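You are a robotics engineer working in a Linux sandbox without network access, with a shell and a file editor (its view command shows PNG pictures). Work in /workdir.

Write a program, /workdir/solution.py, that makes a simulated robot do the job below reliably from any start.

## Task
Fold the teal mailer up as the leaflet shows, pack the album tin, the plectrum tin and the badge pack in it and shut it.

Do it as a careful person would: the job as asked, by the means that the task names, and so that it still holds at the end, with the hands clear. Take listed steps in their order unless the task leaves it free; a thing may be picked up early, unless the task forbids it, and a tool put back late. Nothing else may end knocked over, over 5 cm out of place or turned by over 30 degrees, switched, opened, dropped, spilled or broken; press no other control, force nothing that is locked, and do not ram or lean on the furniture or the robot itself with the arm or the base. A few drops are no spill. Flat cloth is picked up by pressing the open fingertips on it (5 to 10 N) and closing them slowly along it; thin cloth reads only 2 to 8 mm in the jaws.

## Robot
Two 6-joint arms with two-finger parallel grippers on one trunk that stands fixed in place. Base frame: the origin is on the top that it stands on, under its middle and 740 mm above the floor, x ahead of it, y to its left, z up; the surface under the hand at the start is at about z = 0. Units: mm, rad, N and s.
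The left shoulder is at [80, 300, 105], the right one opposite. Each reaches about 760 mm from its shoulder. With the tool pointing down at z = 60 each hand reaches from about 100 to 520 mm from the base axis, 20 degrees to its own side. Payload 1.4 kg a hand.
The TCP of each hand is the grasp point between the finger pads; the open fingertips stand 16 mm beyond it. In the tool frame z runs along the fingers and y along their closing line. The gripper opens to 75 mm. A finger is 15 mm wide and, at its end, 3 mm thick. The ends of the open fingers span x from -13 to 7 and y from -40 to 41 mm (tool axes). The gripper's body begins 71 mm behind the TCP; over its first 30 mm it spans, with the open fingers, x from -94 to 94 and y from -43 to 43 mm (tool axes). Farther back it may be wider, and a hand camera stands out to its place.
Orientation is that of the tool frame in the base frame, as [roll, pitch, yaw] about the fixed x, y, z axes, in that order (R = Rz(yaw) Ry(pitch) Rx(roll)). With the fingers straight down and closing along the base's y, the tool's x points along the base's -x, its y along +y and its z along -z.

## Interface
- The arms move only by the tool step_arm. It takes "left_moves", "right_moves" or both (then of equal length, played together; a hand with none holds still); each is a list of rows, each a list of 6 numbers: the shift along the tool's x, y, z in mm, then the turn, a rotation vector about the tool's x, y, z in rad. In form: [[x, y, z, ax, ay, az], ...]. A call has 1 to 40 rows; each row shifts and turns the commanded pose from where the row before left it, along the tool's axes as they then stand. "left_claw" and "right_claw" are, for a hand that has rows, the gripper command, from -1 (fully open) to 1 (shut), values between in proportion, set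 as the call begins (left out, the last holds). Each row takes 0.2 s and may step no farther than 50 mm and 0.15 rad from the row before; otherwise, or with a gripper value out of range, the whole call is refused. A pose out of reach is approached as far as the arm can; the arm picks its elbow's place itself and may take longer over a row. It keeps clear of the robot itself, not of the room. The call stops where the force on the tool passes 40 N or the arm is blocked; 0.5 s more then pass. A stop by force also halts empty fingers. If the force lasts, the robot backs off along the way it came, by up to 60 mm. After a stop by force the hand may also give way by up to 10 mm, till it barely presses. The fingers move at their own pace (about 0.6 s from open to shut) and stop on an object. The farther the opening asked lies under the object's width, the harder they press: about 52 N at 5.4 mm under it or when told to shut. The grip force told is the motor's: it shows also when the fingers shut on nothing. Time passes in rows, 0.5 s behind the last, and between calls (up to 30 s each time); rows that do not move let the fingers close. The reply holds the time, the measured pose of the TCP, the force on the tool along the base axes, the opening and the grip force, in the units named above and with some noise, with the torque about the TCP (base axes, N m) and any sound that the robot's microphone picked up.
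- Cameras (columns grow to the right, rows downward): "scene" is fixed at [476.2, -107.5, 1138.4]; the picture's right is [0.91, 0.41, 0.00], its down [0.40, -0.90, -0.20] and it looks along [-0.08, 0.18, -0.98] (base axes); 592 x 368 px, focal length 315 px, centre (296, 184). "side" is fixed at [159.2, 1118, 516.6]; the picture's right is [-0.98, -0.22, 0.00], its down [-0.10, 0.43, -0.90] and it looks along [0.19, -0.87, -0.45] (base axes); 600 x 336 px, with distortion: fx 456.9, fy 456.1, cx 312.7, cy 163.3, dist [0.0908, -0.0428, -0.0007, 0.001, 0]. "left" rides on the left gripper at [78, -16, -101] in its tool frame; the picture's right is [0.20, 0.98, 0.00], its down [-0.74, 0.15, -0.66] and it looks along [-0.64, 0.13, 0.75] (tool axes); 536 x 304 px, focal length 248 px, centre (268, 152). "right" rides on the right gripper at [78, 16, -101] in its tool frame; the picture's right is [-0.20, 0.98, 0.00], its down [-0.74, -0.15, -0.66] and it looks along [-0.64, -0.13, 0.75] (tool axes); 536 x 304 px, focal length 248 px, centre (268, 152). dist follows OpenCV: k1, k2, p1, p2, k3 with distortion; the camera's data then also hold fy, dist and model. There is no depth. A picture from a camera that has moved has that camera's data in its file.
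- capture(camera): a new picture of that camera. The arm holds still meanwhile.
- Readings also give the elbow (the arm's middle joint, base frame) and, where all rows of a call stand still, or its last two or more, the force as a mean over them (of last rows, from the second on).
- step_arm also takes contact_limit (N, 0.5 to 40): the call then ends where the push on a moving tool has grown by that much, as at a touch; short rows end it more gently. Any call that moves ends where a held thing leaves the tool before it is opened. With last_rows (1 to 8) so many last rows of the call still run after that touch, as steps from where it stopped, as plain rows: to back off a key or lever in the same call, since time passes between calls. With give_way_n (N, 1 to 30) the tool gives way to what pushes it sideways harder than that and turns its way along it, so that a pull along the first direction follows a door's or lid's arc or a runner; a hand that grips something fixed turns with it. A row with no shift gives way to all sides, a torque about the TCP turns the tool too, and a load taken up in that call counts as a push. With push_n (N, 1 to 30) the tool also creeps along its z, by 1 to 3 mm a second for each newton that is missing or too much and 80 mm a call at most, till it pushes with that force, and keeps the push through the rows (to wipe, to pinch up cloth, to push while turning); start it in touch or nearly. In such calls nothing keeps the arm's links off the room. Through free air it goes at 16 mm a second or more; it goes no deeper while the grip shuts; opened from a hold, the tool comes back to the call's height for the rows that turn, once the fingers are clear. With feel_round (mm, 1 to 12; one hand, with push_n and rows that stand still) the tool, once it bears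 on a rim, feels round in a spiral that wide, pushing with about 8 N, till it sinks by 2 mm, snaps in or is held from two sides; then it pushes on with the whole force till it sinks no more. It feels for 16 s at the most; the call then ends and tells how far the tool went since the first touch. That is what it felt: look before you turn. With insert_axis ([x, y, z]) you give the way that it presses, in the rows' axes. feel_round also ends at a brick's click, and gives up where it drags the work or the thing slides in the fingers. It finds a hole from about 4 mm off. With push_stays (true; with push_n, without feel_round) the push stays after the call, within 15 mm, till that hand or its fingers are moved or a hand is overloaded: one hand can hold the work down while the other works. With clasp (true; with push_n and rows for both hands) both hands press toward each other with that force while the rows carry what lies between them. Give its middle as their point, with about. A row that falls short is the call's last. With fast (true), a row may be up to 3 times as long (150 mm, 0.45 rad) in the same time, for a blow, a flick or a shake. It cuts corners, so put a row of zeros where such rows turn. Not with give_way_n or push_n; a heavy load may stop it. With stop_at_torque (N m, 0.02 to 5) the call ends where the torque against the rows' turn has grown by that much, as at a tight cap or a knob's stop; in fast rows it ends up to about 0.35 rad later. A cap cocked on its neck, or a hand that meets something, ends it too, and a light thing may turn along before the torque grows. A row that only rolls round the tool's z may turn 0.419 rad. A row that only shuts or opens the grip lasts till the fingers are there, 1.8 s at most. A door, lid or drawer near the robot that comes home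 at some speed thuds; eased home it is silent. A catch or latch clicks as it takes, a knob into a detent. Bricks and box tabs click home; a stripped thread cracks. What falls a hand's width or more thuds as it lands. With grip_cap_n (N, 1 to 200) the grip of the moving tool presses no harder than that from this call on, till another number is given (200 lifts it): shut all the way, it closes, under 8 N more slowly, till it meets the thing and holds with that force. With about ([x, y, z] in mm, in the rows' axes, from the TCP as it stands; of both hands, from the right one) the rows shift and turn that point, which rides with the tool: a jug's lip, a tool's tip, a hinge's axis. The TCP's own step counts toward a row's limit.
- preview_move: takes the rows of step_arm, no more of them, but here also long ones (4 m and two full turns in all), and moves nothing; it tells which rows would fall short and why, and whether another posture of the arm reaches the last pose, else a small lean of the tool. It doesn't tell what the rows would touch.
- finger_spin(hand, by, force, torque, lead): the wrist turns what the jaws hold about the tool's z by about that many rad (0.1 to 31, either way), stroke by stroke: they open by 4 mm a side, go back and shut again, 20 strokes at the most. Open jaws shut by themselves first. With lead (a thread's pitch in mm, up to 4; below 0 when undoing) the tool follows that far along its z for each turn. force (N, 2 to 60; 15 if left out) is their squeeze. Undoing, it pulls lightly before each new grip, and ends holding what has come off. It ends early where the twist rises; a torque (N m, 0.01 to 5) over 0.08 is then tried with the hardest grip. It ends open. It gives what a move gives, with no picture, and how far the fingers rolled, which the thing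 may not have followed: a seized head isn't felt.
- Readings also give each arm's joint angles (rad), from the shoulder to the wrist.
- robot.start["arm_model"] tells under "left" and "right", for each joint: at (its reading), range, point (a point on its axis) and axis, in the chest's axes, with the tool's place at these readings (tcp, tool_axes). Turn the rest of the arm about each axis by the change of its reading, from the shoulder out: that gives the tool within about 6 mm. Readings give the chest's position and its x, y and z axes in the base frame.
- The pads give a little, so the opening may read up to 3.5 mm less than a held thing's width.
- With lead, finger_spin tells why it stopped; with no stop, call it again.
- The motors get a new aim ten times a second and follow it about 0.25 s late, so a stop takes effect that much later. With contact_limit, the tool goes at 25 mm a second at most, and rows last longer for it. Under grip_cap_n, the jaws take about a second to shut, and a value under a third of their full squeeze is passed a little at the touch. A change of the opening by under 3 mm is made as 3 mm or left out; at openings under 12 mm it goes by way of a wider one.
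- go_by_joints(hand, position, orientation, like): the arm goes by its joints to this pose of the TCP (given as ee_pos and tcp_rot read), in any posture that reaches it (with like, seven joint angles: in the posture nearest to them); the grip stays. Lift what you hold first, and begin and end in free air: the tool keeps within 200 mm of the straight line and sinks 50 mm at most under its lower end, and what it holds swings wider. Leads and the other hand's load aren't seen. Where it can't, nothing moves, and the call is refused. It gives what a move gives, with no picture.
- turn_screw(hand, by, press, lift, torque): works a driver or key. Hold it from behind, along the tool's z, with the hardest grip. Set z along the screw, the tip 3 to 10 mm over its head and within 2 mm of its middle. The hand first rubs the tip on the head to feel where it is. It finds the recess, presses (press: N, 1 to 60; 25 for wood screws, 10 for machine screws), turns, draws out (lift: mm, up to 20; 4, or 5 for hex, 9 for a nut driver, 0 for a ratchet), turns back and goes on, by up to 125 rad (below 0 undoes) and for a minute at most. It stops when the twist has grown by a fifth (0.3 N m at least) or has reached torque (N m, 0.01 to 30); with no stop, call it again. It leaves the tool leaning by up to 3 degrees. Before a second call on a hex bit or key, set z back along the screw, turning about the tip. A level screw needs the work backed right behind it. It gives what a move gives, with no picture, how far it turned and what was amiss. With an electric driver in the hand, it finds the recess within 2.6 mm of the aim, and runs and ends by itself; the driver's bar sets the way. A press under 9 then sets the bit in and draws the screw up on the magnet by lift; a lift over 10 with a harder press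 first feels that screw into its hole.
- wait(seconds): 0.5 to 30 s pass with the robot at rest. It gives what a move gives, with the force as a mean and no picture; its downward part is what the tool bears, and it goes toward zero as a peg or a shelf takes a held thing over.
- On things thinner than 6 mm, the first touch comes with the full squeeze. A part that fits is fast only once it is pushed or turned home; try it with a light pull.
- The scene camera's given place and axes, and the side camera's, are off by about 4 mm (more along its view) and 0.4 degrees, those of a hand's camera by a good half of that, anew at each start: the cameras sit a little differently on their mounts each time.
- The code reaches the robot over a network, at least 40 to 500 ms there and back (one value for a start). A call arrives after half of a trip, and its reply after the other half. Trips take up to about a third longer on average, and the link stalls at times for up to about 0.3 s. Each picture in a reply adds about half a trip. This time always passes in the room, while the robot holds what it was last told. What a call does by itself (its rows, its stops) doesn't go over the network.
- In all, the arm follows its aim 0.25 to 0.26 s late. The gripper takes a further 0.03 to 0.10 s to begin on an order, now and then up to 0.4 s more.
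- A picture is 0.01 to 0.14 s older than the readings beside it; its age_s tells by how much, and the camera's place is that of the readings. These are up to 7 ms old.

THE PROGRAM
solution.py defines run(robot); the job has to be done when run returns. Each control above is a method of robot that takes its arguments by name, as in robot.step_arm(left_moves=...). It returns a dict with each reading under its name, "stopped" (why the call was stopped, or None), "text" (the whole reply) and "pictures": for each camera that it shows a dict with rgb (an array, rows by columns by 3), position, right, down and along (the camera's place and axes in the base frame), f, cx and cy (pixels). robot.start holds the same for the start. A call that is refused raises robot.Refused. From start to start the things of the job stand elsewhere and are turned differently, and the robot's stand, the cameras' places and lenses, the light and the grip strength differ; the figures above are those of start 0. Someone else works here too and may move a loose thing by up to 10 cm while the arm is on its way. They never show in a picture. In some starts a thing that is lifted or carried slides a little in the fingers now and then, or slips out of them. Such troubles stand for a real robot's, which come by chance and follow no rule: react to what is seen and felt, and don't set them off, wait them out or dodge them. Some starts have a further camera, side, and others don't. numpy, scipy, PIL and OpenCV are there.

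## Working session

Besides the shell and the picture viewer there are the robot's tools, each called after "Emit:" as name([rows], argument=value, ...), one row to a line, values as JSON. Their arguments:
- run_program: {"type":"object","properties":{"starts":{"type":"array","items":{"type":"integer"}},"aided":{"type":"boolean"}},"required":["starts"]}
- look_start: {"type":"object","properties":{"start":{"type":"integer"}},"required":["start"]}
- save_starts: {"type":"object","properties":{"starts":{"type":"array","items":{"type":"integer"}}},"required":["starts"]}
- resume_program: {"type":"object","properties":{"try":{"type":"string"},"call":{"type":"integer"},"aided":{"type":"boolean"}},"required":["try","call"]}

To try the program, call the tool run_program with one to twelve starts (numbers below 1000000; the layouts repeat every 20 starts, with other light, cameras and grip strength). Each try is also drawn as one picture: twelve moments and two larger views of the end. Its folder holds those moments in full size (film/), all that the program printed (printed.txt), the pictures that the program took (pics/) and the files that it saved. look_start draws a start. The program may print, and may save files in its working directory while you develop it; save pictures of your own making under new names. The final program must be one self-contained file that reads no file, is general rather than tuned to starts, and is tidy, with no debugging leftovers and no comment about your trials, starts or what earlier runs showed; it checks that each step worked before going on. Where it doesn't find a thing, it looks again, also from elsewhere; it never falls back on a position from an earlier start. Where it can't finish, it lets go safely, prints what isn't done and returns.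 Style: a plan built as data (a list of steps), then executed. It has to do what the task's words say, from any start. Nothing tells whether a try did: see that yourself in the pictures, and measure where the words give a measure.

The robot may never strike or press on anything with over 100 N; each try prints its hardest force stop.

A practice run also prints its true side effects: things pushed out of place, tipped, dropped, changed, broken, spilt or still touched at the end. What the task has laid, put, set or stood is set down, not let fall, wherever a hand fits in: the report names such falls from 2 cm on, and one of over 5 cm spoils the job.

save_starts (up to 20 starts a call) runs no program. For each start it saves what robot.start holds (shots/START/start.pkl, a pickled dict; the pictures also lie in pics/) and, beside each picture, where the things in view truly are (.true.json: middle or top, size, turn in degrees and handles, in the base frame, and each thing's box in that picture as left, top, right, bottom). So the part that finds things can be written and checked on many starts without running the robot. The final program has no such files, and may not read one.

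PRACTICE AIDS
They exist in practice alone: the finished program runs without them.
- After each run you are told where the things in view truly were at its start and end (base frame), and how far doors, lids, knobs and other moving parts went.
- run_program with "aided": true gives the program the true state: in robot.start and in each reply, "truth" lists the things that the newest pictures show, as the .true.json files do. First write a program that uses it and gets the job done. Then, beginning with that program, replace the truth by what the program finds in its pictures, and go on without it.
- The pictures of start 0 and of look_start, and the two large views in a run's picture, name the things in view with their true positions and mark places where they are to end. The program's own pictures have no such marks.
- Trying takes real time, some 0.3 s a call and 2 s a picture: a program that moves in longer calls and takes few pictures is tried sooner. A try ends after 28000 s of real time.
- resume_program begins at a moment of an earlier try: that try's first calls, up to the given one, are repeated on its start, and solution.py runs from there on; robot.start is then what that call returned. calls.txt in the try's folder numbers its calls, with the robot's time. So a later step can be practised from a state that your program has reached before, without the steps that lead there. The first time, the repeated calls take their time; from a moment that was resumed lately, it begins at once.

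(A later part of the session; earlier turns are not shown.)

```bash
cd /workdir; for s in 244 245 248 253; do echo "=== $s"; n=$(grep -m1 'pack the album' runs/071_start$s/log.txt | cut -d' ' -f1); SKIP='vantage  |go_home>travel|LOOK|>grip|CALL' W=170 ./L 071_start$s $n 9999 | sed -E 's/ stops so far.*//; s/ F=.* @/ @/' | awk '/fold the left wing/{exit} {print}'; done
```

```text
=== 244
421 let_go  r[51,-60,106] e[1,-2,0] F[0,1,-6] 
421 ## pack the album tin t=773 @314,-26,0,-91 17:33
424    PICK album tin 1 album[396,-15,8|-89] plect[384,191,8|91] badge[393,82,8|-89]
426 take_aim>travel  r[402,-77,92] e[4,-2,4] F[1,1,2] w74.9/0 
427    AIM album tin [395. -17.   8.] -90 worth 15 album[396,-15,8|-89] plect[384,191,8|91] badge[393,82,8|-89]
428 pick  r[397,-28,5] e[2,-3,1] F[1,-1,3] w74.9/0 
430 pick  r[397,-28,47] e[2,-3,1] F[-1,-2,-4] 
430    TIGHT right {'other': -48, 'tuck': 30} [264. -24. 131.]
434    DROP album tin 13 17 album[57,-157,8|78] plect[384,191,8|91] badge[393,82,8|-89]
435 approach>travel  r[53,-65,117] e[53,-23,0] F[5,-1,-2] 
435 !! Trying to pack the album tin: emulated: the held thing left the tool.
443    PICK album tin 12 album[56,-157,8|78] plect[385,189,8|91] badge[394,80,8|-89]
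445 take_aim>travel  r[57,-151,93] e[0,0,2] F[-2,1,1] w74.9/0 
446    AIM album tin [  55. -161.    8.] -101 worth 14 album[56,-157,8|78] plect[385,189,8|91] badge[394,80,8|-89]
447 pick  r[56,-163,3] e[2,-1,-1] F[1,1,2] w74.9/0 
449 pick  r[55,-162,43] e[1,0,-3] F[-1,1,-2] 
451 put_in_row>travel  r[397,-37,40] e[1,-3,-2] F[-1,-2,-2] 
452 put_in_row>set_down  r[398,-36,12] e[2,-2,9] F[1,1,11] 
454 put_in_row  r[397,-48,89] e[1,-2,-2] F[-3,0,-2] 
455    PICK album tin 1 album[399,-33,8|-89] plect[385,189,8|91] badge[394,80,8|-89]
457 take_aim>travel  r[401,-93,89] e[0,0,0] F[2,4,3] w74.9/0 
458    AIM album tin [398. -35.   8.] 90 worth 15 album[399,-33,8|-89] plect[385,189,8|91] badge[394,80,8|-89]
459 pick  r[397,-45,4] e[-1,-1,0] F[1,0,4] w74.9/0 
461 pick  r[396,-46,44] e[-1,-2,-2] F[0,1,-3] 
462 approach>travel  r[1,-42,113] e[2,-2,-3] F[3,-2,-2] 
465 set_down  r[2,2,7] e[2,-1,0] F[-1,-1,2] 
467 pack  r[0,-36,113] e[0,0,-2] F[1,0,-3] 
467 ## pack the plectrum tin t=851 @315,-26,0,-91 17:35
470    PICK plectrum tin 1 album[3,13,11|-89] plect[386,186,8|91] badge[394,77,8|-89]
472 take_aim>travel  r[387,124,88] e[0,-2,-1] F[-3,-4,-2] w75.1/0 
473    AIM plectrum tin [384. 185.   8.] -88 worth 15 album[3,13,11|-89] plect[386,186,8|91] badge[394,77,8|-89]
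474 pick  r[383,174,4] e[-1,-2,0] F[1,-1,1] w68.0/0 
476 pick  r[383,173,40] e[-2,-3,-6] F[0,-5,-2] 
479    DROP plectrum tin 22 31 album[3,13,11|-89] plect[-2,-166,8|158] badge[394,77,8|-89]
480 approach>travel  r[-2,-133,122] e[-2,-92,6] F[2,-1,-2] 
480 !! Trying to pack the plectrum tin: emulated: the held thing left the tool.
488    PICK plectrum tin 1 album[3,13,11|-89] plect[-2,-166,8|158] badge[394,78,8|-89]
490 take_aim>travel  r[50,-187,89] e[0,0,0] F[-1,1,2] w75.1/0 
491    AIM plectrum tin [  -5. -167.    8.] 158 worth 15 album[3,13,11|-89] plect[-2,-166,8|158] badge[394,78,8|-89]
492 pick  r[4,-173,4] e[1,-2,0] F[2,1,3] w68.0/0 
494 pick  r[5,-171,44] e[2,-1,-2] F[2,0,-5] 
495 approach>travel  r[2,-42,113] e[2,-1,-2] F[2,-3,-2] 
498 set_down  r[3,1,22] e[3,-2,0] F[1,-2,1] 
500 pack  r[0,-38,113] e[0,-1,-2] F[0,1,-3] 
500 ## pack the badge pack t=906 @315,-26,0,-91 17:36
503    PICK badge pack 1 album[3,13,11|-89] plect[3,12,27|90] badge[394,77,8|-89]
505 take_aim>travel  r[388,17,88] e[0,0,-1] F[-1,0,1] w75.1/0 
506    AIM badge pack [394.  75.   8.] -91 worth 15 album[3,13,11|-89] plect[3,12,27|90] badge[394,77,8|-89]
507 pick  r[393,65,4] e[-1,-1,0] F[1,-1,2] w65.0/0 
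509 pick  r[392,67,45] e[-2,0,-1] F[0,0,-2] 
512    DROP badge pack 26 28 album[3,13,11|-89] plect[3,12,27|90] badge[6,-45,38|39]
513 approach>travel  r[2,-39,115] e[2,0,0] F[3,-3,-2] 
513 !! Trying to pack the badge pack: emulated: the held thing left the tool.
523 locate>travel  r[376,-78,132] e[-1,0,2] F[2,0,1] w75.1/0 
526 locate>travel  r[372,95,130] e[-2,2,1] F[-1,-4,-2] w75.1/0 
529 locate>travel  r[233,94,130] e[-1,3,0] F[0,4,2] w75.1/0 
532 locate>travel  r[237,-58,131] e[2,1,1] F[1,2,1] w75.1/0 
535 locate>travel  r[235,-60,131] e[-1,-1,1] F[0,1,-1] w75.1/0 
538 locate>travel  r[236,-10,129] e[1,-1,-1] F[-1,1,0] w75.1/0 
540 !! Trying to pack the badge pack: the badge pack is not to be seen.
548 locate>travel  r[376,-79,130] e[0,-1,0] F[2,3,3] w75.1/0 
551 locate>travel  r[373,92,130] e[-1,-1,0] F[0,-5,-3] w75.1/0 
554 locate>travel  r[233,90,127] e[-1,-1,-3] F[0,3,1] w75.1/0 
557 locate>travel  r[234,-58,130] e[-2,2,0] F[1,4,1] w75.1/0 
560 locate>travel  r[235,-60,129] e[0,-1,-1] F[0,1,-1] w75.1/0 
563 locate>travel  r[236,-11,129] e[0,-2,-1] F[1,-3,-1] w75.1/0 
565 !! Trying to pack the badge pack: the badge pack is not to be seen.
573 locate>travel  r[375,-78,130] e[-1,0,0] F[2,2,2] w75.1/0 
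576 locate>travel  r[374,92,129] e[0,-1,-1] F[0,-5,-3] w75.1/0 
579 locate>travel  r[234,91,129] e[0,0,-1] F[-1,6,2] w75.1/0 
582 locate>travel  r[235,-59,132] e[-1,0,2] F[1,2,1] w75.1/0 
585 locate>travel  r[236,-60,130] e[0,-1,0] F[2,-1,-1] w75.1/0 
588 locate>travel  r[237,-11,128] e[1,-2,-2] F[0,-4,-2] w75.1/0 
590 !! Trying to pack the badge pack: the badge pack is not to be seen.
590 ## END t=1007 cpu=79 @315,-26,0,-91
=== 245
354 let_go  r[48,-59,104] e[0,0,-1] F[0,1,-2] 
354 ## pack the album tin t=602 @313,-22,0,-93 17:28
357    PICK album tin 1 album[394,56,8|-88] plect[389,182,8|92] badge[399,-56,8|-88]
359 take_aim>travel  r[400,2,93] e[1,0,4] F[-2,-1,-2] w75.1/0 
360    AIM album tin [395.  63.   8.] -88 worth 15 album[394,56,8|-88] plect[389,182,8|92] badge[399,-56,8|-88]
361 pick  r[393,52,2] e[-3,-2,-2] F[1,-1,3] w75.1/0 
363 pick  r[393,53,44] e[-2,0,-2] F[1,0,-3] 
363    TIGHT right {'other': -48, 'tuck': 27} [274. -20. 128.]
367    DROP album tin 24 30 album[162,-9,8|-93] plect[389,182,8|92] badge[399,-56,8|-88]
368 approach>travel  r[71,-54,118] e[71,-14,4] F[3,-1,-1] 
368 !! Trying to pack the album tin: emulated: the held thing left the tool.
376    PICK album tin 1 album[162,-9,8|-93] plect[388,183,8|92] badge[399,-55,8|-88]
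377    TIGHT right {'chair': 1, 'front': 20} [ 246. -179.  103.]
379 take_aim>travel  r[159,-61,90] e[0,0,1] F[0,2,2] w74.4/0 NEAR:rfore-chair1 
380    AIM album tin [162.   1.   8.] -92 worth 11 album[162,-9,8|-93] plect[388,183,8|92] badge[399,-55,8|-88]
381 pick  r[163,-9,3] e[1,-1,-1] F[0,0,2] w74.4/0 NEAR:rfore-chair7 
383 pick  r[161,-9,43] e[0,0,-3] F[-1,0,-2] 
384 approach>travel  r[1,-43,111] e[1,-2,-3] F[3,-1,-2] 
387 set_down  r[1,2,6] e[1,0,1] F[4,-3,1] 
389 pack  r[-1,-37,111] e[-1,-1,-3] F[1,1,-2] T=20
389 ## pack the plectrum tin t=657 @314,-22,0,-92 17:30
392    PICK plectrum tin 1 album[1,3,11|-91] plect[388,183,8|92] badge[399,-55,8|-88]
394 take_aim>travel  r[390,129,88] e[2,0,-1] F[-1,0,1] w75.1/0 
395    AIM plectrum tin [388. 188.   8.] -87 worth 15 album[1,3,11|-91] plect[388,183,8|92] badge[399,-55,8|-88]
396 pick  r[386,178,4] e[-2,-1,0] F[0,0,2] w68.1/0 
398 pick  r[386,179,42] e[-3,0,-4] F[0,-1,-2] 
401    DROP plectrum tin 10 39 album[1,3,11|-91] plect[603,289,-732|129] badge[399,-55,8|-88]
402 approach>travel  r[503,130,121] e[503,169,5] F[-1,0,-1]  heard: thud
402 !! Trying to pack the plectrum tin: emulated: the held thing left the tool.
411 locate>travel  r[381,-75,130] e[0,0,0] F[1,3,3] w74.7/0 
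414 locate>travel  r[372,95,131] e[-2,-1,1] F[-1,-4,-2] w74.7/0 
417 locate>travel  r[232,88,128] e[-2,-1,-2] F[1,3,1] w74.7/0 
420 locate>travel  r[240,-60,131] e[0,1,1] F[1,3,1] w74.7/0 
423 locate>travel  r[238,-60,131] e[-2,1,1] F[0,1,-2] w74.7/0 
426 locate>travel  r[239,-11,129] e[1,-1,-1] F[1,-2,-2] w74.7/0 
428 !! Trying to pack the plectrum tin: the plectrum tin is not to be seen.
436 locate>travel  r[381,-76,129] e[0,-1,-1] F[2,1,2] w74.7/0 
439 locate>travel  r[374,95,131] e[1,-1,1] F[0,-5,-3] w74.7/0 
442 locate>travel  r[232,86,128] e[-2,-3,-2] F[0,4,2] w74.7/0 
445 locate>travel  r[239,-61,131] e[-1,-1,1] F[0,3,2] w74.7/0 
448 locate>travel  r[238,-60,130] e[-2,0,0] F[0,0,-2] w74.7/0 
451 locate>travel  r[238,-12,129] e[0,-1,-1] F[0,-2,-2] w74.7/0 
453 !! Trying to pack the plectrum tin: the plectrum tin is not to be seen.
461 locate>travel  r[380,-75,130] e[-1,-1,0] F[2,1,2] w74.7/0 
464 locate>travel  r[371,95,130] e[-3,0,0] F[-1,-4,-2] w74.7/0 
467 locate>travel  r[232,87,127] e[-2,-3,-3] F[-1,4,2] w74.7/0 
470 locate>travel  r[238,-60,130] e[-2,0,0] F[1,3,1] w74.7/0 
473 locate>travel  r[240,-63,129] e[0,-2,-1] F[0,-1,-2] w74.7/0 
476 locate>travel  r[239,-12,129] e[1,-2,-1] F[-1,1,1] w74.7/0 
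478 !! Trying to pack the plectrum tin: the plectrum tin is not to be seen.
478 ## END t=742 cpu=60 @314,-22,0,-92
=== 248
366 let_go  r[51,-61,102] e[2,0,-4] F[0,-1,-2] 
366 ## pack the album tin t=755 @316,-51,0,-92 17:32
370 locate>travel  r[355,-78,126] e[0,-1,-4] F[0,-1,-2] w74.8/0 B=89
371    PICK album tin 1 album[374,-64,8|-88] plect[370,48,8|-88] badge[369,149,8|91]
373 take_aim>travel  r[377,-120,87] e[2,2,-2] F[1,2,2] w74.8/0 
374    AIM album tin [371. -66.   8.] 92 worth 15 album[374,-64,8|-88] plect[370,48,8|-88] badge[369,149,8|91]
375 pick  r[370,-75,1] e[-1,0,-3] F[0,0,4] w74.8/0 
377 pick  r[370,-76,42] e[-1,-1,-4] F[1,1,-2] 
377    TIGHT right {'other': -50, 'tuck': 29} [270. -47. 127.]
381    DROP album tin 13 24 album[189,-36,8|-89] plect[370,48,8|-88] badge[369,149,8|91]
382 approach>travel  r[159,-51,111] e[160,-11,-2] F[3,-2,-2] 
382 !! Trying to pack the album tin: emulated: the held thing left the tool.
390    PICK album tin 12 album[188,-36,8|-89] plect[369,47,8|-88] badge[368,148,8|91]
392 take_aim>travel  r[188,-65,91] e[1,0,1] F[2,-1,0] w75.0/0 
393    AIM album tin [187. -38.   8.] -89 worth 15 album[188,-36,8|-89] plect[369,47,8|-88] badge[368,148,8|91]
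394 pick  r[189,-34,5] e[1,0,1] F[-1,1,2] w75.0/0 
396 pick  r[189,-36,44] e[2,-2,-2] F[0,-2,-4] 
398 put_in_row>travel  r[374,-59,40] e[1,0,-3] F[-1,-1,0] 
399 put_in_row>set_down  r[373,-60,4] e[0,-1,0] F[0,0,3] 
401 put_in_row  r[375,-89,90] e[1,0,-1] F[-1,0,-2] 
402    PICK album tin 1 album[375,-59,8|-88] plect[369,47,8|-88] badge[368,148,8|91]
404 take_aim>travel  r[380,-114,89] e[2,2,0] F[1,2,2] w75.0/0 
405    AIM album tin [373. -61.   8.] 92 worth 15 album[375,-59,8|-88] plect[369,47,8|-88] badge[368,148,8|91]
406 pick  r[373,-70,3] e[0,0,-1] F[2,0,3] w75.0/0 
408 pick  r[372,-71,45] e[-1,-1,-1] F[1,-1,-3] 
409 approach>travel  r[0,-42,112] e[0,-3,-2] F[3,-2,-2] 
412 set_down  r[0,2,6] e[0,-1,0] F[-1,0,1]  @320,-51,0,-92
414 pack  r[1,-36,114] e[1,-1,-1] F[-2,2,0] 
414 ## pack the plectrum tin t=832 @320,-51,0,-92 17:34
417    PICK plectrum tin 1 album[3,11,11|-91] plect[369,45,8|-89] badge[369,146,8|90]
419 take_aim>travel  r[374,-5,89] e[1,-2,1] F[1,-1,-2] w75.0/0 
420    AIM plectrum tin [366.  47.   8.] -89 worth 15 album[3,11,11|-91] plect[369,45,8|-89] badge[369,146,8|90]
421 pick  r[365,38,3] e[-2,0,-1] F[1,-1,3] w68.0/0 
423 pick  r[365,36,44] e[-2,-2,-2] F[1,1,-4] 
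426    DROP plectrum tin 16 20 album[3,11,11|-91] plect[89,-40,85|-80] badge[369,146,8|90]
427 approach>travel  r[56,-42,112] e[56,-3,-2] F[2,0,0] 
427 !! Trying to pack the plectrum tin: emulated: the held thing left the tool.
435    PICK plectrum tin 1 album[3,11,11|-90] plect[90,-40,85|-79] badge[368,146,8|91]
436    TIGHT right {'chair': 7, 'front': 17} [ 244. -155.  103.]
437 take_aim>travel  r[106,-66,89] e[-1,0,0] F[-1,2,1] w75.0/0 NEAR:rfore-chair7 
439    AIM plectrum tin [ 84. -26.   8.] -87 worth -3 album[3,11,11|-90] plect[76,-53,85|-86] badge[368,146,8|91]
440 pick  r[82,-36,5] e[-2,0,1] F[1,-1,3] w67.8/0 @374,-44,0,-78
443 pick  r[84,-36,73] e[0,-1,-1] F[-2,0,-4] 
445 locate>travel  r[354,-80,131] e[0,-1,1] F[-3,-2,-3] w75.0/0 
448 take_aim>travel  r[52,-65,108] e[0,-1,1] F[6,-2,-4] w75.0/0 
449    AIM plectrum tin [61. -8. 27.] -100 worth -0 album[-5,58,11|-77] plect[63,-13,38|-85] badge[368,146,8|91]
450 pick  r[61,-16,23] e[1,1,0] F[0,-1,3] w68.0/0 lI=98 @384,-41,0,-77
452 pick  r[61,-17,63] e[1,0,-2] F[2,0,-5] 
453 set_down  r[0,5,21] e[0,0,1] F[0,-1,2]  @413,-35,0,-84
455 pack  r[-1,-34,112] e[-1,0,-1] F[2,1,-3] 
455 ## pack the badge pack t=902 @413,-35,0,-84 17:36
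457   MISFIT right d[-94,-14,-7.7] ~F ~B ~L ~lWg ~rWg
458    PICK badge pack 1 album[5,2,11|-92] plect[9,-85,37|-98] badge[391,3,8|83]
460 take_aim>travel  r[384,-56,89] e[3,-1,0] F[0,2,1] w75.0/0 
463 locate>travel  r[346,-218,130] e[0,1,0] F[1,3,3] w75.0/0 
466 take_aim>travel  r[382,-49,89] e[-3,1,1] F[-2,-4,-1] w75.0/0 
467    AIM badge pack [390.   7.   8.] 84 worth 15 album[5,2,11|-92] plect[9,-85,37|-98] badge[391,3,8|83]
468 pick  r[387,-1,3] e[-2,0,-1] F[0,0,2] w65.1/0 
470 pick  r[387,-3,43] e[-3,-1,-3] F[0,0,-4] 
473    DROP badge pack 5 21 album[5,2,11|-92] plect[9,-85,37|-98] badge[357,-130,8|80]
474 approach>travel  r[344,-129,62] e[344,-90,-53] F[0,3,0] 
474 !! Trying to pack the badge pack: emulated: the held thing left the tool.
482    PICK badge pack 1 album[5,2,11|-92] plect[10,-85,37|-98] badge[357,-129,8|80]
484 take_aim>travel  r[339,-186,90] e[1,0,1] F[2,2,2] w75.0/0 
487 locate>travel  r[348,-220,128] e[1,-2,-2] F[-1,1,0] w75.0/0 
489 take_aim>travel  r[348,-183,91] e[2,-1,2] F[0,2,1] w75.0/0 
490    AIM badge pack [ 355. -126.    8.] -99 worth 15 album[5,2,11|-92] plect[10,-85,37|-98] badge[357,-129,8|80]
491 pick  r[354,-135,4] e[1,0,0] F[1,0,3] w65.1/0 
493 pick  r[352,-136,44] e[-1,-2,-2] F[-1,-4,-4] 
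494 approach>travel  r[3,-40,109] e[3,-1,-7] F[-1,1,-2] 
497 set_down  r[-6,16,54] e[-6,12,15] F[2,-5,1]  @413,-35,4,-84
497 !! Trying to pack the badge pack: the badge pack does not get down into the box.
499 back_out  r[0,-26,100] e[0,0,-3] F[-2,3,1]  @413,-35,0,-84
501 put_in_row>travel  r[391,2,43] e[1,-3,0] F[-3,-3,-1] 
502 put_in_row>set_down  r[390,3,4] e[1,-2,-1] F[0,0,4] 
504 put_in_row  r[386,-41,88] e[1,2,-2] F[3,6,1] 
507 locate>travel  r[349,-219,131] e[2,0,1] F[0,2,1] w75.0/0 
515    PICK badge pack 1 album[5,2,11|-92] plect[10,-85,37|-95] badge[393,11,8|83]
517 take_aim>travel  r[385,-48,89] e[-1,1,0] F[1,0,2] w75.0/0 
520 locate>travel  r[347,-217,131] e[0,1,1] F[1,2,2] w75.0/0 
523 take_aim>travel  r[384,-49,87] e[-2,-1,-2] F[-1,-3,-3] w75.0/0 
524    AIM badge pack [390.  10.   8.] 85 worth 15 album[5,2,11|-92] plect[10,-85,37|-95] badge[393,11,8|83]
525 pick  r[389,1,5] e[-1,1,1] F[1,0,2] w65.1/0 
527 pick  r[387,0,42] e[-2,-1,-4] F[-1,-3,-5] 
528 approach>travel  r[-1,-41,115] e[-1,-2,0] F[3,-2,-1] 
531 set_down  r[-9,15,52] e[-9,10,14] F[1,-3,2]  @413,-35,4,-84
531 !! Trying to pack the badge pack: the badge pack does not get down into the box.
533 back_out  r[-1,-20,91] e[-1,-2,-6] F[-2,4,-1]  @413,-36,0,-84
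535 put_in_row>travel  r[388,5,39] e[-1,-1,-3] F[-2,-4,-2] 
536 put_in_row>set_down  r[388,6,4] e[-2,0,-1] F[0,1,2] 
538 put_in_row  r[385,-42,88] e[1,0,-1] F[1,5,1] 
541 locate>travel  r[347,-219,131] e[1,-1,1] F[0,2,1] w75.0/0 
549    PICK badge pack 1 album[4,3,11|-92] plect[9,-105,8|-90] badge[393,17,8|82]
551 take_aim>travel  r[382,-42,87] e[-1,0,-1] F[1,3,2] w75.0/0 
554 locate>travel  r[348,-217,131] e[1,-1,1] F[0,1,2] w75.0/0 
557 take_aim>travel  r[378,-43,87] e[-2,-2,-2] F[-1,-4,-1] w75.0/0 
558    AIM badge pack [389.  16.   8.] -100 worth 15 album[4,3,11|-92] plect[9,-105,8|-90] badge[393,17,8|82]
< truncated lines 227-236 >
...,2] w75.0/0 
583    PICK badge pack 1 album[4,3,11|-92] plect[8,-105,8|-90] badge[392,17,8|84]
585 take_aim>travel  r[385,-42,87] e[1,0,-2] F[0,0,1] w75.0/0 
588 locate>travel  r[348,-215,130] e[1,1,0] F[1,3,1] w75.0/0 
591 take_aim>travel  r[386,-43,86] e[-2,-2,-3] F[-1,-4,-1] w75.0/0 
592    AIM badge pack [393.  16.   8.] 86 worth 15 album[4,3,11|-92] plect[8,-105,8|-90] badge[392,17,8|84]
593 pick  r[390,7,3] e[-2,0,-1] F[0,1,2] w64.9/0 
595 pick  r[389,6,41] e[-3,-1,-5] F[0,1,-4] 
596 approach>travel  r[0,-41,114] e[0,-2,-1] F[3,-4,-1] T=22
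599 set_down  r[-8,14,52] e[-8,10,15] F[2,-4,2]  @414,-36,4,-84
599 !! Trying to pack the badge pack: the badge pack does not get down into the box.
601 back_out  r[-1,-19,93] e[-1,-1,-3] F[-1,2,-1]  @414,-36,0,-84
603 put_in_row>travel  r[389,5,39] e[0,-3,-2] F[-2,-1,1] 
604 put_in_row>set_down  r[391,7,3] e[1,0,-1] F[-1,0,2] 
606 put_in_row  r[385,-41,86] e[0,0,-2] F[0,2,-1] 
609 locate>travel  r[346,-215,129] e[-1,2,-1] F[0,3,2] w75.0/0 
617    PICK badge pack 1 album[5,3,11|-92] plect[8,-105,8|-90] badge[394,19,8|84]
619 take_aim>travel  r[386,-41,87] e[-1,0,-2] F[0,-1,3] w75.0/0 
622 locate>travel  r[346,-217,129] e[-1,0,-1] F[1,2,2] w75.0/0 
625 take_aim>travel  r[383,-42,87] e[-2,-2,-2] F[-2,-5,-2] w75.0/0 
626    AIM badge pack [390.  17.   8.] 85 worth 15 album[5,3,11|-92] plect[8,-105,8|-90] badge[394,19,8|84]
627 pick  r[388,8,3] e[-1,0,-1] F[2,4,1] w65.1/0 
629 pick  r[387,6,41] e[-3,-2,-5] F[-1,-4,-3] 
630 approach>travel  r[-2,-42,112] e[-2,-3,-2] F[2,-3,-1] 
633 set_down  r[-9,14,52] e[-8,10,15] F[2,-4,1]  @414,-36,4,-84
633 !! Trying to pack the badge pack: the badge pack does not get down into the box.
635 back_out  r[-1,-14,75] e[-1,-4,-5] F[1,-1,-3]  @414,-36,0,-84
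637 put_in_row>travel  r[389,5,40] e[0,-2,-1] F[-1,-1,0] 
638 put_in_row>set_down  r[390,6,3] e[0,-1,0] F[0,0,1] 
640 put_in_row  r[385,-42,86] e[0,0,-2] F[2,3,0] 
643 locate>travel  r[348,-216,129] e[1,1,-1] F[1,1,2] w75.0/0 
651    PICK badge pack 1 album[5,3,11|-92] plect[8,-105,8|-90] badge[394,19,8|83]
653 take_aim>travel  r[382,-40,88] e[-2,0,0] F[1,0,1] w75.0/0 
656 locate>travel  r[347,-218,129] e[0,-2,-1] F[1,3,2] w75.0/0 
659 take_aim>travel  r[382,-43,86] e[-3,-2,-2] F[-2,-4,-2] w75.0/0 
660    AIM badge pack [390.  17.   8.] 85 worth 15 album[5,3,11|-92] plect[8,-105,8|-90] badge[394,19,8|83]
661 pick  r[388,7,3] e[-1,0,-1] F[-1,-1,1] w65.1/0 
663 pick  r[386,5,42] e[-3,-2,-4] F[-2,-3,-4] 
664 approach>travel  r[2,-39,113] e[2,0,-2] F[1,-3,-1] 
667 set_down  r[-9,13,53] e[-9,8,15] F[-2,1,2]  @414,-36,3,-84
667 !! Trying to pack the badge pack: the badge pack does not get down into the box.
669 back_out  r[0,-21,92] e[0,-3,-5] F[-4,7,1]  @414,-36,0,-84
671 put_in_row>travel  r[390,5,42] e[1,-3,0] F[-1,1,2] 
672 put_in_row>set_down  r[390,6,4] e[1,-2,-1] F[0,0,2] 
674 put_in_row  r[384,-41,89] e[0,-1,0] F[1,5,0] 
677 locate>travel  r[348,-218,132] e[1,-1,2] F[1,3,2] w75.0/0 
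685    PICK badge pack 1 album[5,4,11|-92] plect[8,-105,8|-90] badge[394,18,8|83]
687 take_aim>travel  r[380,-41,87] e[-2,0,-2] F[0,-2,1] w75.0/0 
690 locate>travel  r[349,-216,131] e[2,-1,1] F[0,3,1] w75.0/0 
693 take_aim>travel  r[377,-44,88] e[0,-2,-1] F[-1,-4,-2] w75.0/0 
694    AIM badge pack [394.  19.   8.] 77 worth 15 album[5,4,11|-92] plect[8,-105,8|-90] badge[394,18,8|83]
695 pick  r[390,10,4] e[-2,0,0] F[0,1,1] w65.1/0 
697 pick  r[391,9,44] e[-1,-1,-2] F[0,-1,-3] 
698 approach>travel  r[1,-40,114] e[1,-2,-2] F[3,-3,-3] 
701 set_down  r[-8,14,53] e[-8,9,14] F[0,-1,2]  @414,-36,3,-84
701 !! Trying to pack the badge pack: the badge pack does not get down into the box.
703 back_out  r[-1,-19,92] e[-1,-2,-5] F[-2,3,1]  @414,-36,0,-84
705 put_in_row>travel  r[390,5,40] e[1,-3,-2] F[-2,-5,-1] 
706 put_in_row>set_down  r[391,7,5] e[2,-1,0] F[1,1,2] 
708 put_in_row  r[384,-40,87] e[0,0,-2] F[2,5,2] 
711 locate>travel  r[349,-214,130] e[2,2,0] F[1,2,2] w74.8/0 
719    PICK badge pack 1 album[5,4,11|-92] plect[8,-105,8|-90] badge[395,17,8|87]
721 take_aim>travel  r[385,-42,87] e[-2,0,-2] F[1,3,2] w74.8/0 
724 locate>travel  r[349,-216,132] e[2,-1,2] F[1,3,2] w74.8/0 
727 take_aim>travel  r[390,-43,87] e[-2,-1,-2] F[-1,-3,-1] w74.8/0 
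728    AIM badge pack [393.  15.   8.] 88 worth 15 album[5,4,11|-92] plect[8,-105,8|-90] badge[395,17,8|87]
729 pick  r[392,7,5] e[-1,1,1] F[-1,-2,2] w64.7/0 
731 pick  r[391,4,42] e[-2,-2,-4] F[-3,-2,-3] 
732 approach>travel  r[-1,-43,114] e[-1,-4,-1] F[2,-2,-2] 
735 set_down  r[1,1,37] e[1,-3,-1] F[1,-2,0] 
737 pack  r[-1,-35,115] e[-1,0,0] F[-2,4,0] T=18
=== 253
375 let_go  r[48,-60,102] e[0,0,-3] F[0,-1,-2] 
375 ## pack the album tin t=718 @311,-28,0,-92 17:31
378    PICK album tin 1 album[401,-14,8|-90] plect[398,185,8|-89] badge[400,92,8|91]
380 take_aim>travel  r[390,-67,87] e[-1,0,-1] F[-1,0,-1] w74.8/0 
381    AIM album tin [397. -11.   8.] -90 worth 15 album[401,-14,8|-90] plect[398,185,8|-89] badge[400,92,8|91]
382 pick  r[397,-20,2] e[0,0,-2] F[1,1,5] w74.8/0 
384 pick  r[395,-22,42] e[-2,-2,-4] F[1,0,-4] 
384    TIGHT right {'other': -50, 'tuck': 29} [269. -23. 128.]
388    DROP album tin 20 27 album[143,-34,8|-87] plect[398,185,8|-89] badge[400,92,8|91]
389 approach>travel  r[97,-43,130] e[97,-4,17] F[-1,1,-1] 
389 !! Trying to pack the album tin: emulated: the held thing left the tool.
397    PICK album tin 12 album[143,-35,8|-87] plect[398,184,8|-89] badge[400,91,8|91]
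399 take_aim>travel  r[141,-63,90] e[0,-1,0] F[0,0,1] w74.8/0 
400    AIM album tin [140. -36.   8.] 93 worth -3 album[143,-35,8|-87] plect[398,184,8|-89] badge[400,91,8|91]
401 pick  r[143,-32,3] e[2,0,-1] F[0,0,2] w74.8/0  @315,-11,0,-94
403 pick  r[142,-32,43] e[2,1,-3] F[0,-1,-4] 
405 put_in_row>travel  r[394,-15,39] e[-1,-2,-2] F[-2,-3,-1] 
406 put_in_row>set_down  r[396,-14,3] e[0,-1,0] F[0,-1,1] 
408 put_in_row  r[397,-46,89] e[1,-2,0] F[0,2,-1] 
409    PICK album tin 1 album[398,-17,8|-89] plect[398,184,8|-89] badge[400,91,8|91]
411 take_aim>travel  r[402,-74,91] e[3,1,3] F[0,1,1] w75.0/0 
412    AIM album tin [395. -15.   8.] 92 worth 15 album[398,-17,8|-89] plect[398,184,8|-89] badge[400,91,8|91]
413 pick  r[395,-24,3] e[0,-1,-1] F[-1,0,1] w75.0/0 
415 pick  r[393,-25,43] e[-2,-2,-3] F[0,-1,-4] 
416 approach>travel  r[4,-38,112] e[4,1,-3] F[4,-2,-2] 
419 approach>travel  r[1,-41,111] e[1,-1,-3] F[3,-1,-3] 
422 set_down  r[1,3,6] e[1,0,1] F[0,-2,1]  @319,-12,0,-93
424 pack  r[-1,-35,113] e[-1,0,-1] F[2,1,-2] 
424 ## pack the plectrum tin t=798 @319,-12,0,-93 17:33
427    PICK plectrum tin 1 album[5,11,11|-90] plect[408,190,8|-87] badge[412,97,8|93]
429 take_aim>travel  r[364,168,110] e[0,3,2] F[1,3,2] w75.0/0 
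430 take_aim>travel  r[400,134,89] e[-1,1,0] F[0,2,0] w75.0/0 
431    AIM plectrum tin [403. 193.   8.] 93 worth 15 album[5,11,11|-90] plect[408,190,8|-87] badge[412,97,8|93]
432 pick  r[400,185,5] e[-3,1,1] F[0,0,2] w68.0/0 
434 pick  r[401,183,43] e[-3,-1,-3] F[0,1,-3] 
437    DROP plectrum tin 21 23 album[5,11,11|-90] plect[7,8,27|69] badge[412,97,8|93]
438 approach>travel  r[0,-38,118] e[-1,-1,1] F[2,-1,-1] 
438 !! Trying to pack the plectrum tin: emulated: the held thing left the tool.
446    PICK plectrum tin 1 album[6,10,11|-90] plect[8,7,27|69] badge[413,97,8|93]
448 take_aim>travel  r[-9,-43,109] e[2,1,1] F[4,-2,-2] w75.0/0 
449    AIM plectrum tin [11. 18. 27.] -111 worth -2 album[6,10,11|-90] plect[8,7,27|69] badge[413,97,8|93]
450 pick  r[8,10,24] e[0,0,1] F[-2,-1,2] w67.9/0  @321,-12,7,-93
452 pick  r[11,9,63] e[3,0,-2] F[3,-3,-3] 
453 set_down  r[0,4,23] e[0,0,0] F[0,0,2] F=90
455 pack  r[-2,-36,113] e[-2,-1,-2] F[5,-1,-4] 
455 ## pack the badge pack t=860 @335,-13,0,-98 17:35
457   MISFIT right d[-16,3,5.4] ~F ~B ~L ~lWg
458    PICK badge pack 1 album[5,7,11|-98] plect[2,-8,27|92] badge[405,111,8|97]
460 take_aim>travel  r[412,56,90] e[2,-1,2] F[-1,0,2] w74.8/0 
461    AIM badge pack [401. 114.   8.] 97 worth 15 album[5,7,11|-98] plect[2,-8,27|92] badge[405,111,8|97]
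462 pick  r[402,105,3] e[0,0,-1] F[0,-2,1] w64.7/0 
464 pick  r[401,105,46] e[-1,0,0] F[1,-1,-4] 
467    DROP badge pack 38 40 album[5,7,11|-98] plect[2,-7,27|91] badge[-7,-88,8|168]
468 approach>travel  r[4,-89,145] e[1,-1,0] F[-1,0,1] 
468 !! Trying to pack the badge pack: emulated: the held thing left the tool.
477 locate>travel  r[398,-56,131] e[-1,2,1] F[1,0,2] w75.0/0 
480 locate>travel  r[375,109,128] e[-4,-2,-2] F[-1,-6,-2] w75.0/0 
483 locate>travel  r[239,95,128] e[-1,1,-2] F[0,2,1] w75.0/0 
486 locate>travel  r[257,-48,130] e[0,7,0] F[-1,2,2] w75.0/0 
489 locate>travel  r[257,-57,130] e[0,-3,0] F[1,-1,-2] w75.0/0 
490    PICK badge pack 12 album[5,6,11|-98] plect[3,-7,27|91] badge[-6,-89,8|168]
492 locate>travel  r[398,-61,130] e[-1,-3,0] F[-1,-1,-1] w75.0/0 
495 locate>travel  r[376,110,130] e[-3,-1,0] F[0,-3,-1] w75.0/0 
498 locate>travel  r[237,95,128] e[-2,1,-2] F[-1,4,2] w75.0/0 
501 locate>travel  r[255,-47,132] e[-2,7,2] F[0,3,2] w75.0/0 
504 locate>travel  r[258,-56,130] e[0,-1,0] F[1,0,-2] w75.0/0 
506 take_aim>travel  r[-8,-96,89] e[4,-2,-3] F[4,-3,-2] w75.0/0 
507    AIM badge pack [-11. -86.   8.] 168 worth 8 album[5,6,11|-98] plect[3,-7,27|91] badge[-6,-89,8|168]
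508 pick  r[-9,-89,60] e[3,-2,56] F[-1,-4,30] w64.6/0 
509 pick  r[-10,-84,86] e[1,2,12] F[6,-3,-2] 
511 locate>travel  r[-20,-117,90] e[1,2,2] F[1,-1,-2] 
512 locate>travel  r[397,-58,129] e[-1,0,-1] F[0,2,2] w75.0/0 
515 locate>travel  r[378,106,129] e[0,-5,-1] F[-1,-5,-3] w75.0/0 
518 locate>travel  r[239,97,129] e[0,3,-1] F[0,3,1] w75.0/0 
521 locate>travel  r[256,-50,130] e[-2,5,0] F[0,-1,-1] w75.0/0 
524 locate>travel  r[257,-55,131] e[0,0,1] F[1,-3,-4] w75.0/0 
526 take_aim>travel  r[-16,-92,93] e[1,1,1] F[5,-2,-2] w75.0/0 
527    AIM badge pack [ -8. -88.   8.] 167 worth 7 album[5,6,11|-98] plect[4,-7,27|91] badge[-6,-89,8|168]
528 pick  r[-19,-88,66] e[3,-4,62] F[-1,-6,30] w64.5/0 
529 pick  r[-20,-82,84] e[2,2,10] F[6,-3,-2] 
531 locate>travel  r[-28,-76,87] e[1,3,-3] F[-4,2,0] 
532 locate>travel  r[469,24,235] e[1,2,2] F[3,1,4] w75.0/0 
533 locate>travel  r[396,-57,129] e[-3,1,-1] F[0,1,2] w75.0/0 
536 locate>travel  r[377,107,129] e[-1,-4,-1] F[0,-4,-3] w75.0/0 
539 locate>travel  r[239,96,128] e[-1,2,-2] F[0,6,4] w75.0/0 
542 locate>travel  r[257,-51,131] e[-1,3,1] F[0,3,2] w75.0/0 
545 locate>travel  r[258,-56,131] e[0,-1,1] F[1,1,-1] w75.0/0 
547 take_aim>travel  r[-12,-94,91] e[3,0,-1] F[4,-1,-2] w75.0/0 
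548    AIM badge pack [ -9. -88.   8.] 168 worth 7 album[5,6,11|-98] plect[4,-7,27|91] badge[-6,-89,8|168]
549 pick  r[-15,-90,66] e[8,-5,62] F[-1,-5,30] w64.6/0 
550 pick  r[-20,-82,84] e[3,3,10] F[8,-4,-3] 
550 !! Trying to pack the badge pack: the badge pack does not get between the fingers.
552 back_out  r[-13,-92,90] e[2,1,-2] F[0,1,-2] 
559 locate>travel  r[399,-55,132] e[0,3,2] F[1,2,2] w75.0/0 
562 locate>travel  r[378,108,130] e[-1,-3,1] F[-1,-5,-2] w75.0/0 
565 locate>travel  r[239,94,130] e[-1,-1,0] F[-2,5,2] w75.0/0 
568 locate>travel  r[256,-49,133] e[-1,6,3] F[0,4,2] w75.0/0 
571 locate>travel  r[257,-54,131] e[-1,1,1] F[0,0,0] w75.0/0 
572    PICK badge pack 12 album[5,7,11|-98] plect[5,-5,27|91] badge[-6,-89,8|168]
574 locate>travel  r[398,-58,129] e[-1,-1,-1] F[-1,-1,-2] w75.0/0 
577 locate>travel  r[377,110,130] e[-1,-1,0] F[2,0,0] w75.0/0 
580 locate>travel  r[238,94,129] e[-1,0,-1] F[-1,6,2] w75.0/0 
583 locate>travel  r[256,-48,131] e[-2,6,1] F[-1,2,1] w75.0/0 
586 locate>travel  r[257,-54,132] e[-1,1,2] F[1,-1,0] w75.0/0 
588 take_aim>travel  r[-18,-147,89] e[1,0,0] F[2,0,-1] w75.0/0 
590 take_aim>travel  r[7,-84,89] e[1,3,-3] F[3,-3,-1] w75.0/0 
591    AIM badge pack [-11. -88.   8.] 168 worth 7 album[5,7,11|-98] plect[5,-5,27|91] badge[-6,-89,8|168]
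592 pick  r[-28,-86,8] e[-2,-1,4] F[1,0,4] w65.0/0 
594 pick  r[-26,-88,41] e[-1,-3,-5] F[3,-1,-5]  @322,-19,31,-109
595 !! Trying to pack the badge pack: the right hand finds no free way.
597 back_out  r[7,-89,84] e[1,-2,-8] F[-2,0,-3]  @312,-55,75,-113
599 put_in_row>travel  r[384,217,39] e[-1,-3,-9] F[-1,-6,-4]  @484,-504,25,180
600 put_in_row>set_down  r[385,222,13] e[0,1,3] F[0,9,6] lI=97 @488,-504,-1,180
602 put_in_row  r[388,206,91] e[0,0,-7] F[-1,-8,-5]  @489,-470,10,-173
609   MISFIT right d[-236,476,84.1]
609   MISFIT right d[-256,244,90.1] ~B ~L ~rWg
612   MISFIT right d[-236,476,84.1] B:88/90(0,0/1?) L:1/-1(0,0/1?) rWg:0/1(0,0/0?) ~F
612   MISFIT right d[-246,252,102.1] B:88/90(0,0/12?) L:1/-1(0,0/12?) rWg:0/1(0,0/0?)
615   MISFIT right d[-236,476,84.1] B:88/90(0,0/33?) L:1/-1(0,0/26?) rWg:0/1(0,0/12?) ~F ~B ~L
615   MISFIT right d[-298,300,96.1] B:88/90(0,0/27?) L:1/-1(0,0/27?) rWg:0/1(0,0/0?) ~F ~B ~L ~T
618   MISFIT right d[-236,476,84.1] F:91/89(0,0/15?) B:88/90(0,0/11?) L:1/-1(0,0/11?) T:23/21(0,0/0?) rWg:0/1(0,0/0?) ~F
618   MISFIT right d[-267,336,116.1] F:91/89(0,0/0?) B:88/90(0,0/39?) L:1/-1(0,0/37?) T:23/21(0,0/21?) rWg:0/1(0,0/0?) ~B ~L
621   MISFIT right d[-236,476,84.1] F:91/89(0,0/43?) B:88/90(0,0/26?) L:1/-1(0,0/20?) T:23/21(0,0/11?) rWg:0/1(0,0/0?) ~F ~B ~L
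621   MISFIT right d[-361,366,72.1] F:91/89(0,0/1?) B:88/90(0,0/10?) L:1/-1(0,0/10?) T:23/21(0,0/8?) rWg:0/1(0,0/0?)
624   MISFIT right d[-236,476,84.1] F:91/89(0,0/16?) B:88/90(0,0/17?) L:1/-1(0,0/17?) T:23/21(0,0/0?) rWg:0/1(0,0/0?) ~F
625    PICK badge pack 1 album[552,270,-732|49] plect[430,375,-729|-175] badge[216,320,8|105]
627 take_aim>travel  r[224,264,87] e[-1,1,-2] F[-1,1,1] w74.5/0 
628    AIM badge pack [211. 321.   8.] 105 worth 15 album[552,270,-732|49] plect[430,375,-729|-175] badge[216,320,8|105]
629 pick  r[212,312,4] e[-1,-1,0] F[1,1,4] w65.5/0 
631 pick  r[211,311,42] e[-2,-2,-4] F[0,2,-2] 
632 approach>travel  r[-4,-39,119] e[-4,0,4] F[-2,1,1] 
634   MISFIT right d[-346,356,78.1] ~F ~B ~L ~lWg ~rWg
634   MISFIT right d[-393,345,102.1] ~F ~B ~L ~lWg
637   MISFIT right d[-346,356,78.1] F:91/89(0,0/32?) B:88/90(0,0/105?) L:1/-1(0,0/105?) lWg:-7/-8(0,0/26?) ~F ~B ~L ~T
637   MISFIT right d[-463,309,88.1] F:91/89(0,0/0?) B:88/90(0,0/32?) L:1/-1(0,0/31?) lWg:-7/-8(0,0/20?)
640   MISFIT right d[-346,356,78.1] F:91/89(0,0/1?) B:88/90(0,0/35?) L:1/-1(0,0/35?) lWg:-7/-8(0,0/0?) ~B ~L ~rWg
640   MISFIT right d[-462,315,88.1] F:91/89(0,0/0?) B:88/90(0,0/33?) L:1/-1(0,0/29?) lWg:-7/-8(0,0/12?) ~B ~L
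643   MISFIT right d[-346,356,78.1] F:91/89(0,0/1?) B:88/90(0,0/10?) L:1/-1(0,0/10?) lWg:-7/-8(0,0/0?)
643   MISFIT right d[-468,367,84.1] F:91/89(0,0/0?) B:88/90(0,0/33?) L:1/-1(0,0/9?) lWg:-7/-8(0,0/8?) ~B
646   MISFIT right d[-346,356,78.1] F:91/89(0,0/0?) B:88/90(0,0/35?) L:1/-1(0,0/34?) lWg:-7/-8(0,0/9?)
646   MISFIT right d[-406,413,88.1] F:91/89(0,0/0?) B:88/90(0,0/30?) L:1/-1(0,0/27?) lWg:-7/-8(0,0/5?) ~B ~L ~T
649   MISFIT right d[-346,356,78.1] F:91/89(0,0/0?) B:88/90(0,0/46?) L:1/-1(0,0/46?) lWg:-7/-8(0,0/12?)
649   MISFIT right d[-411,392,96.1] F:91/89(0,0/0?) B:88/90(0,0/32?) L:1/-1(0,0/29?) lWg:-7/-8(0,0/9?)
649 !! Trying to pack the badge pack: the cameras do not make out the mailer.
649 ## END t=1236 cpu=181 @572,-487,-681,179
```

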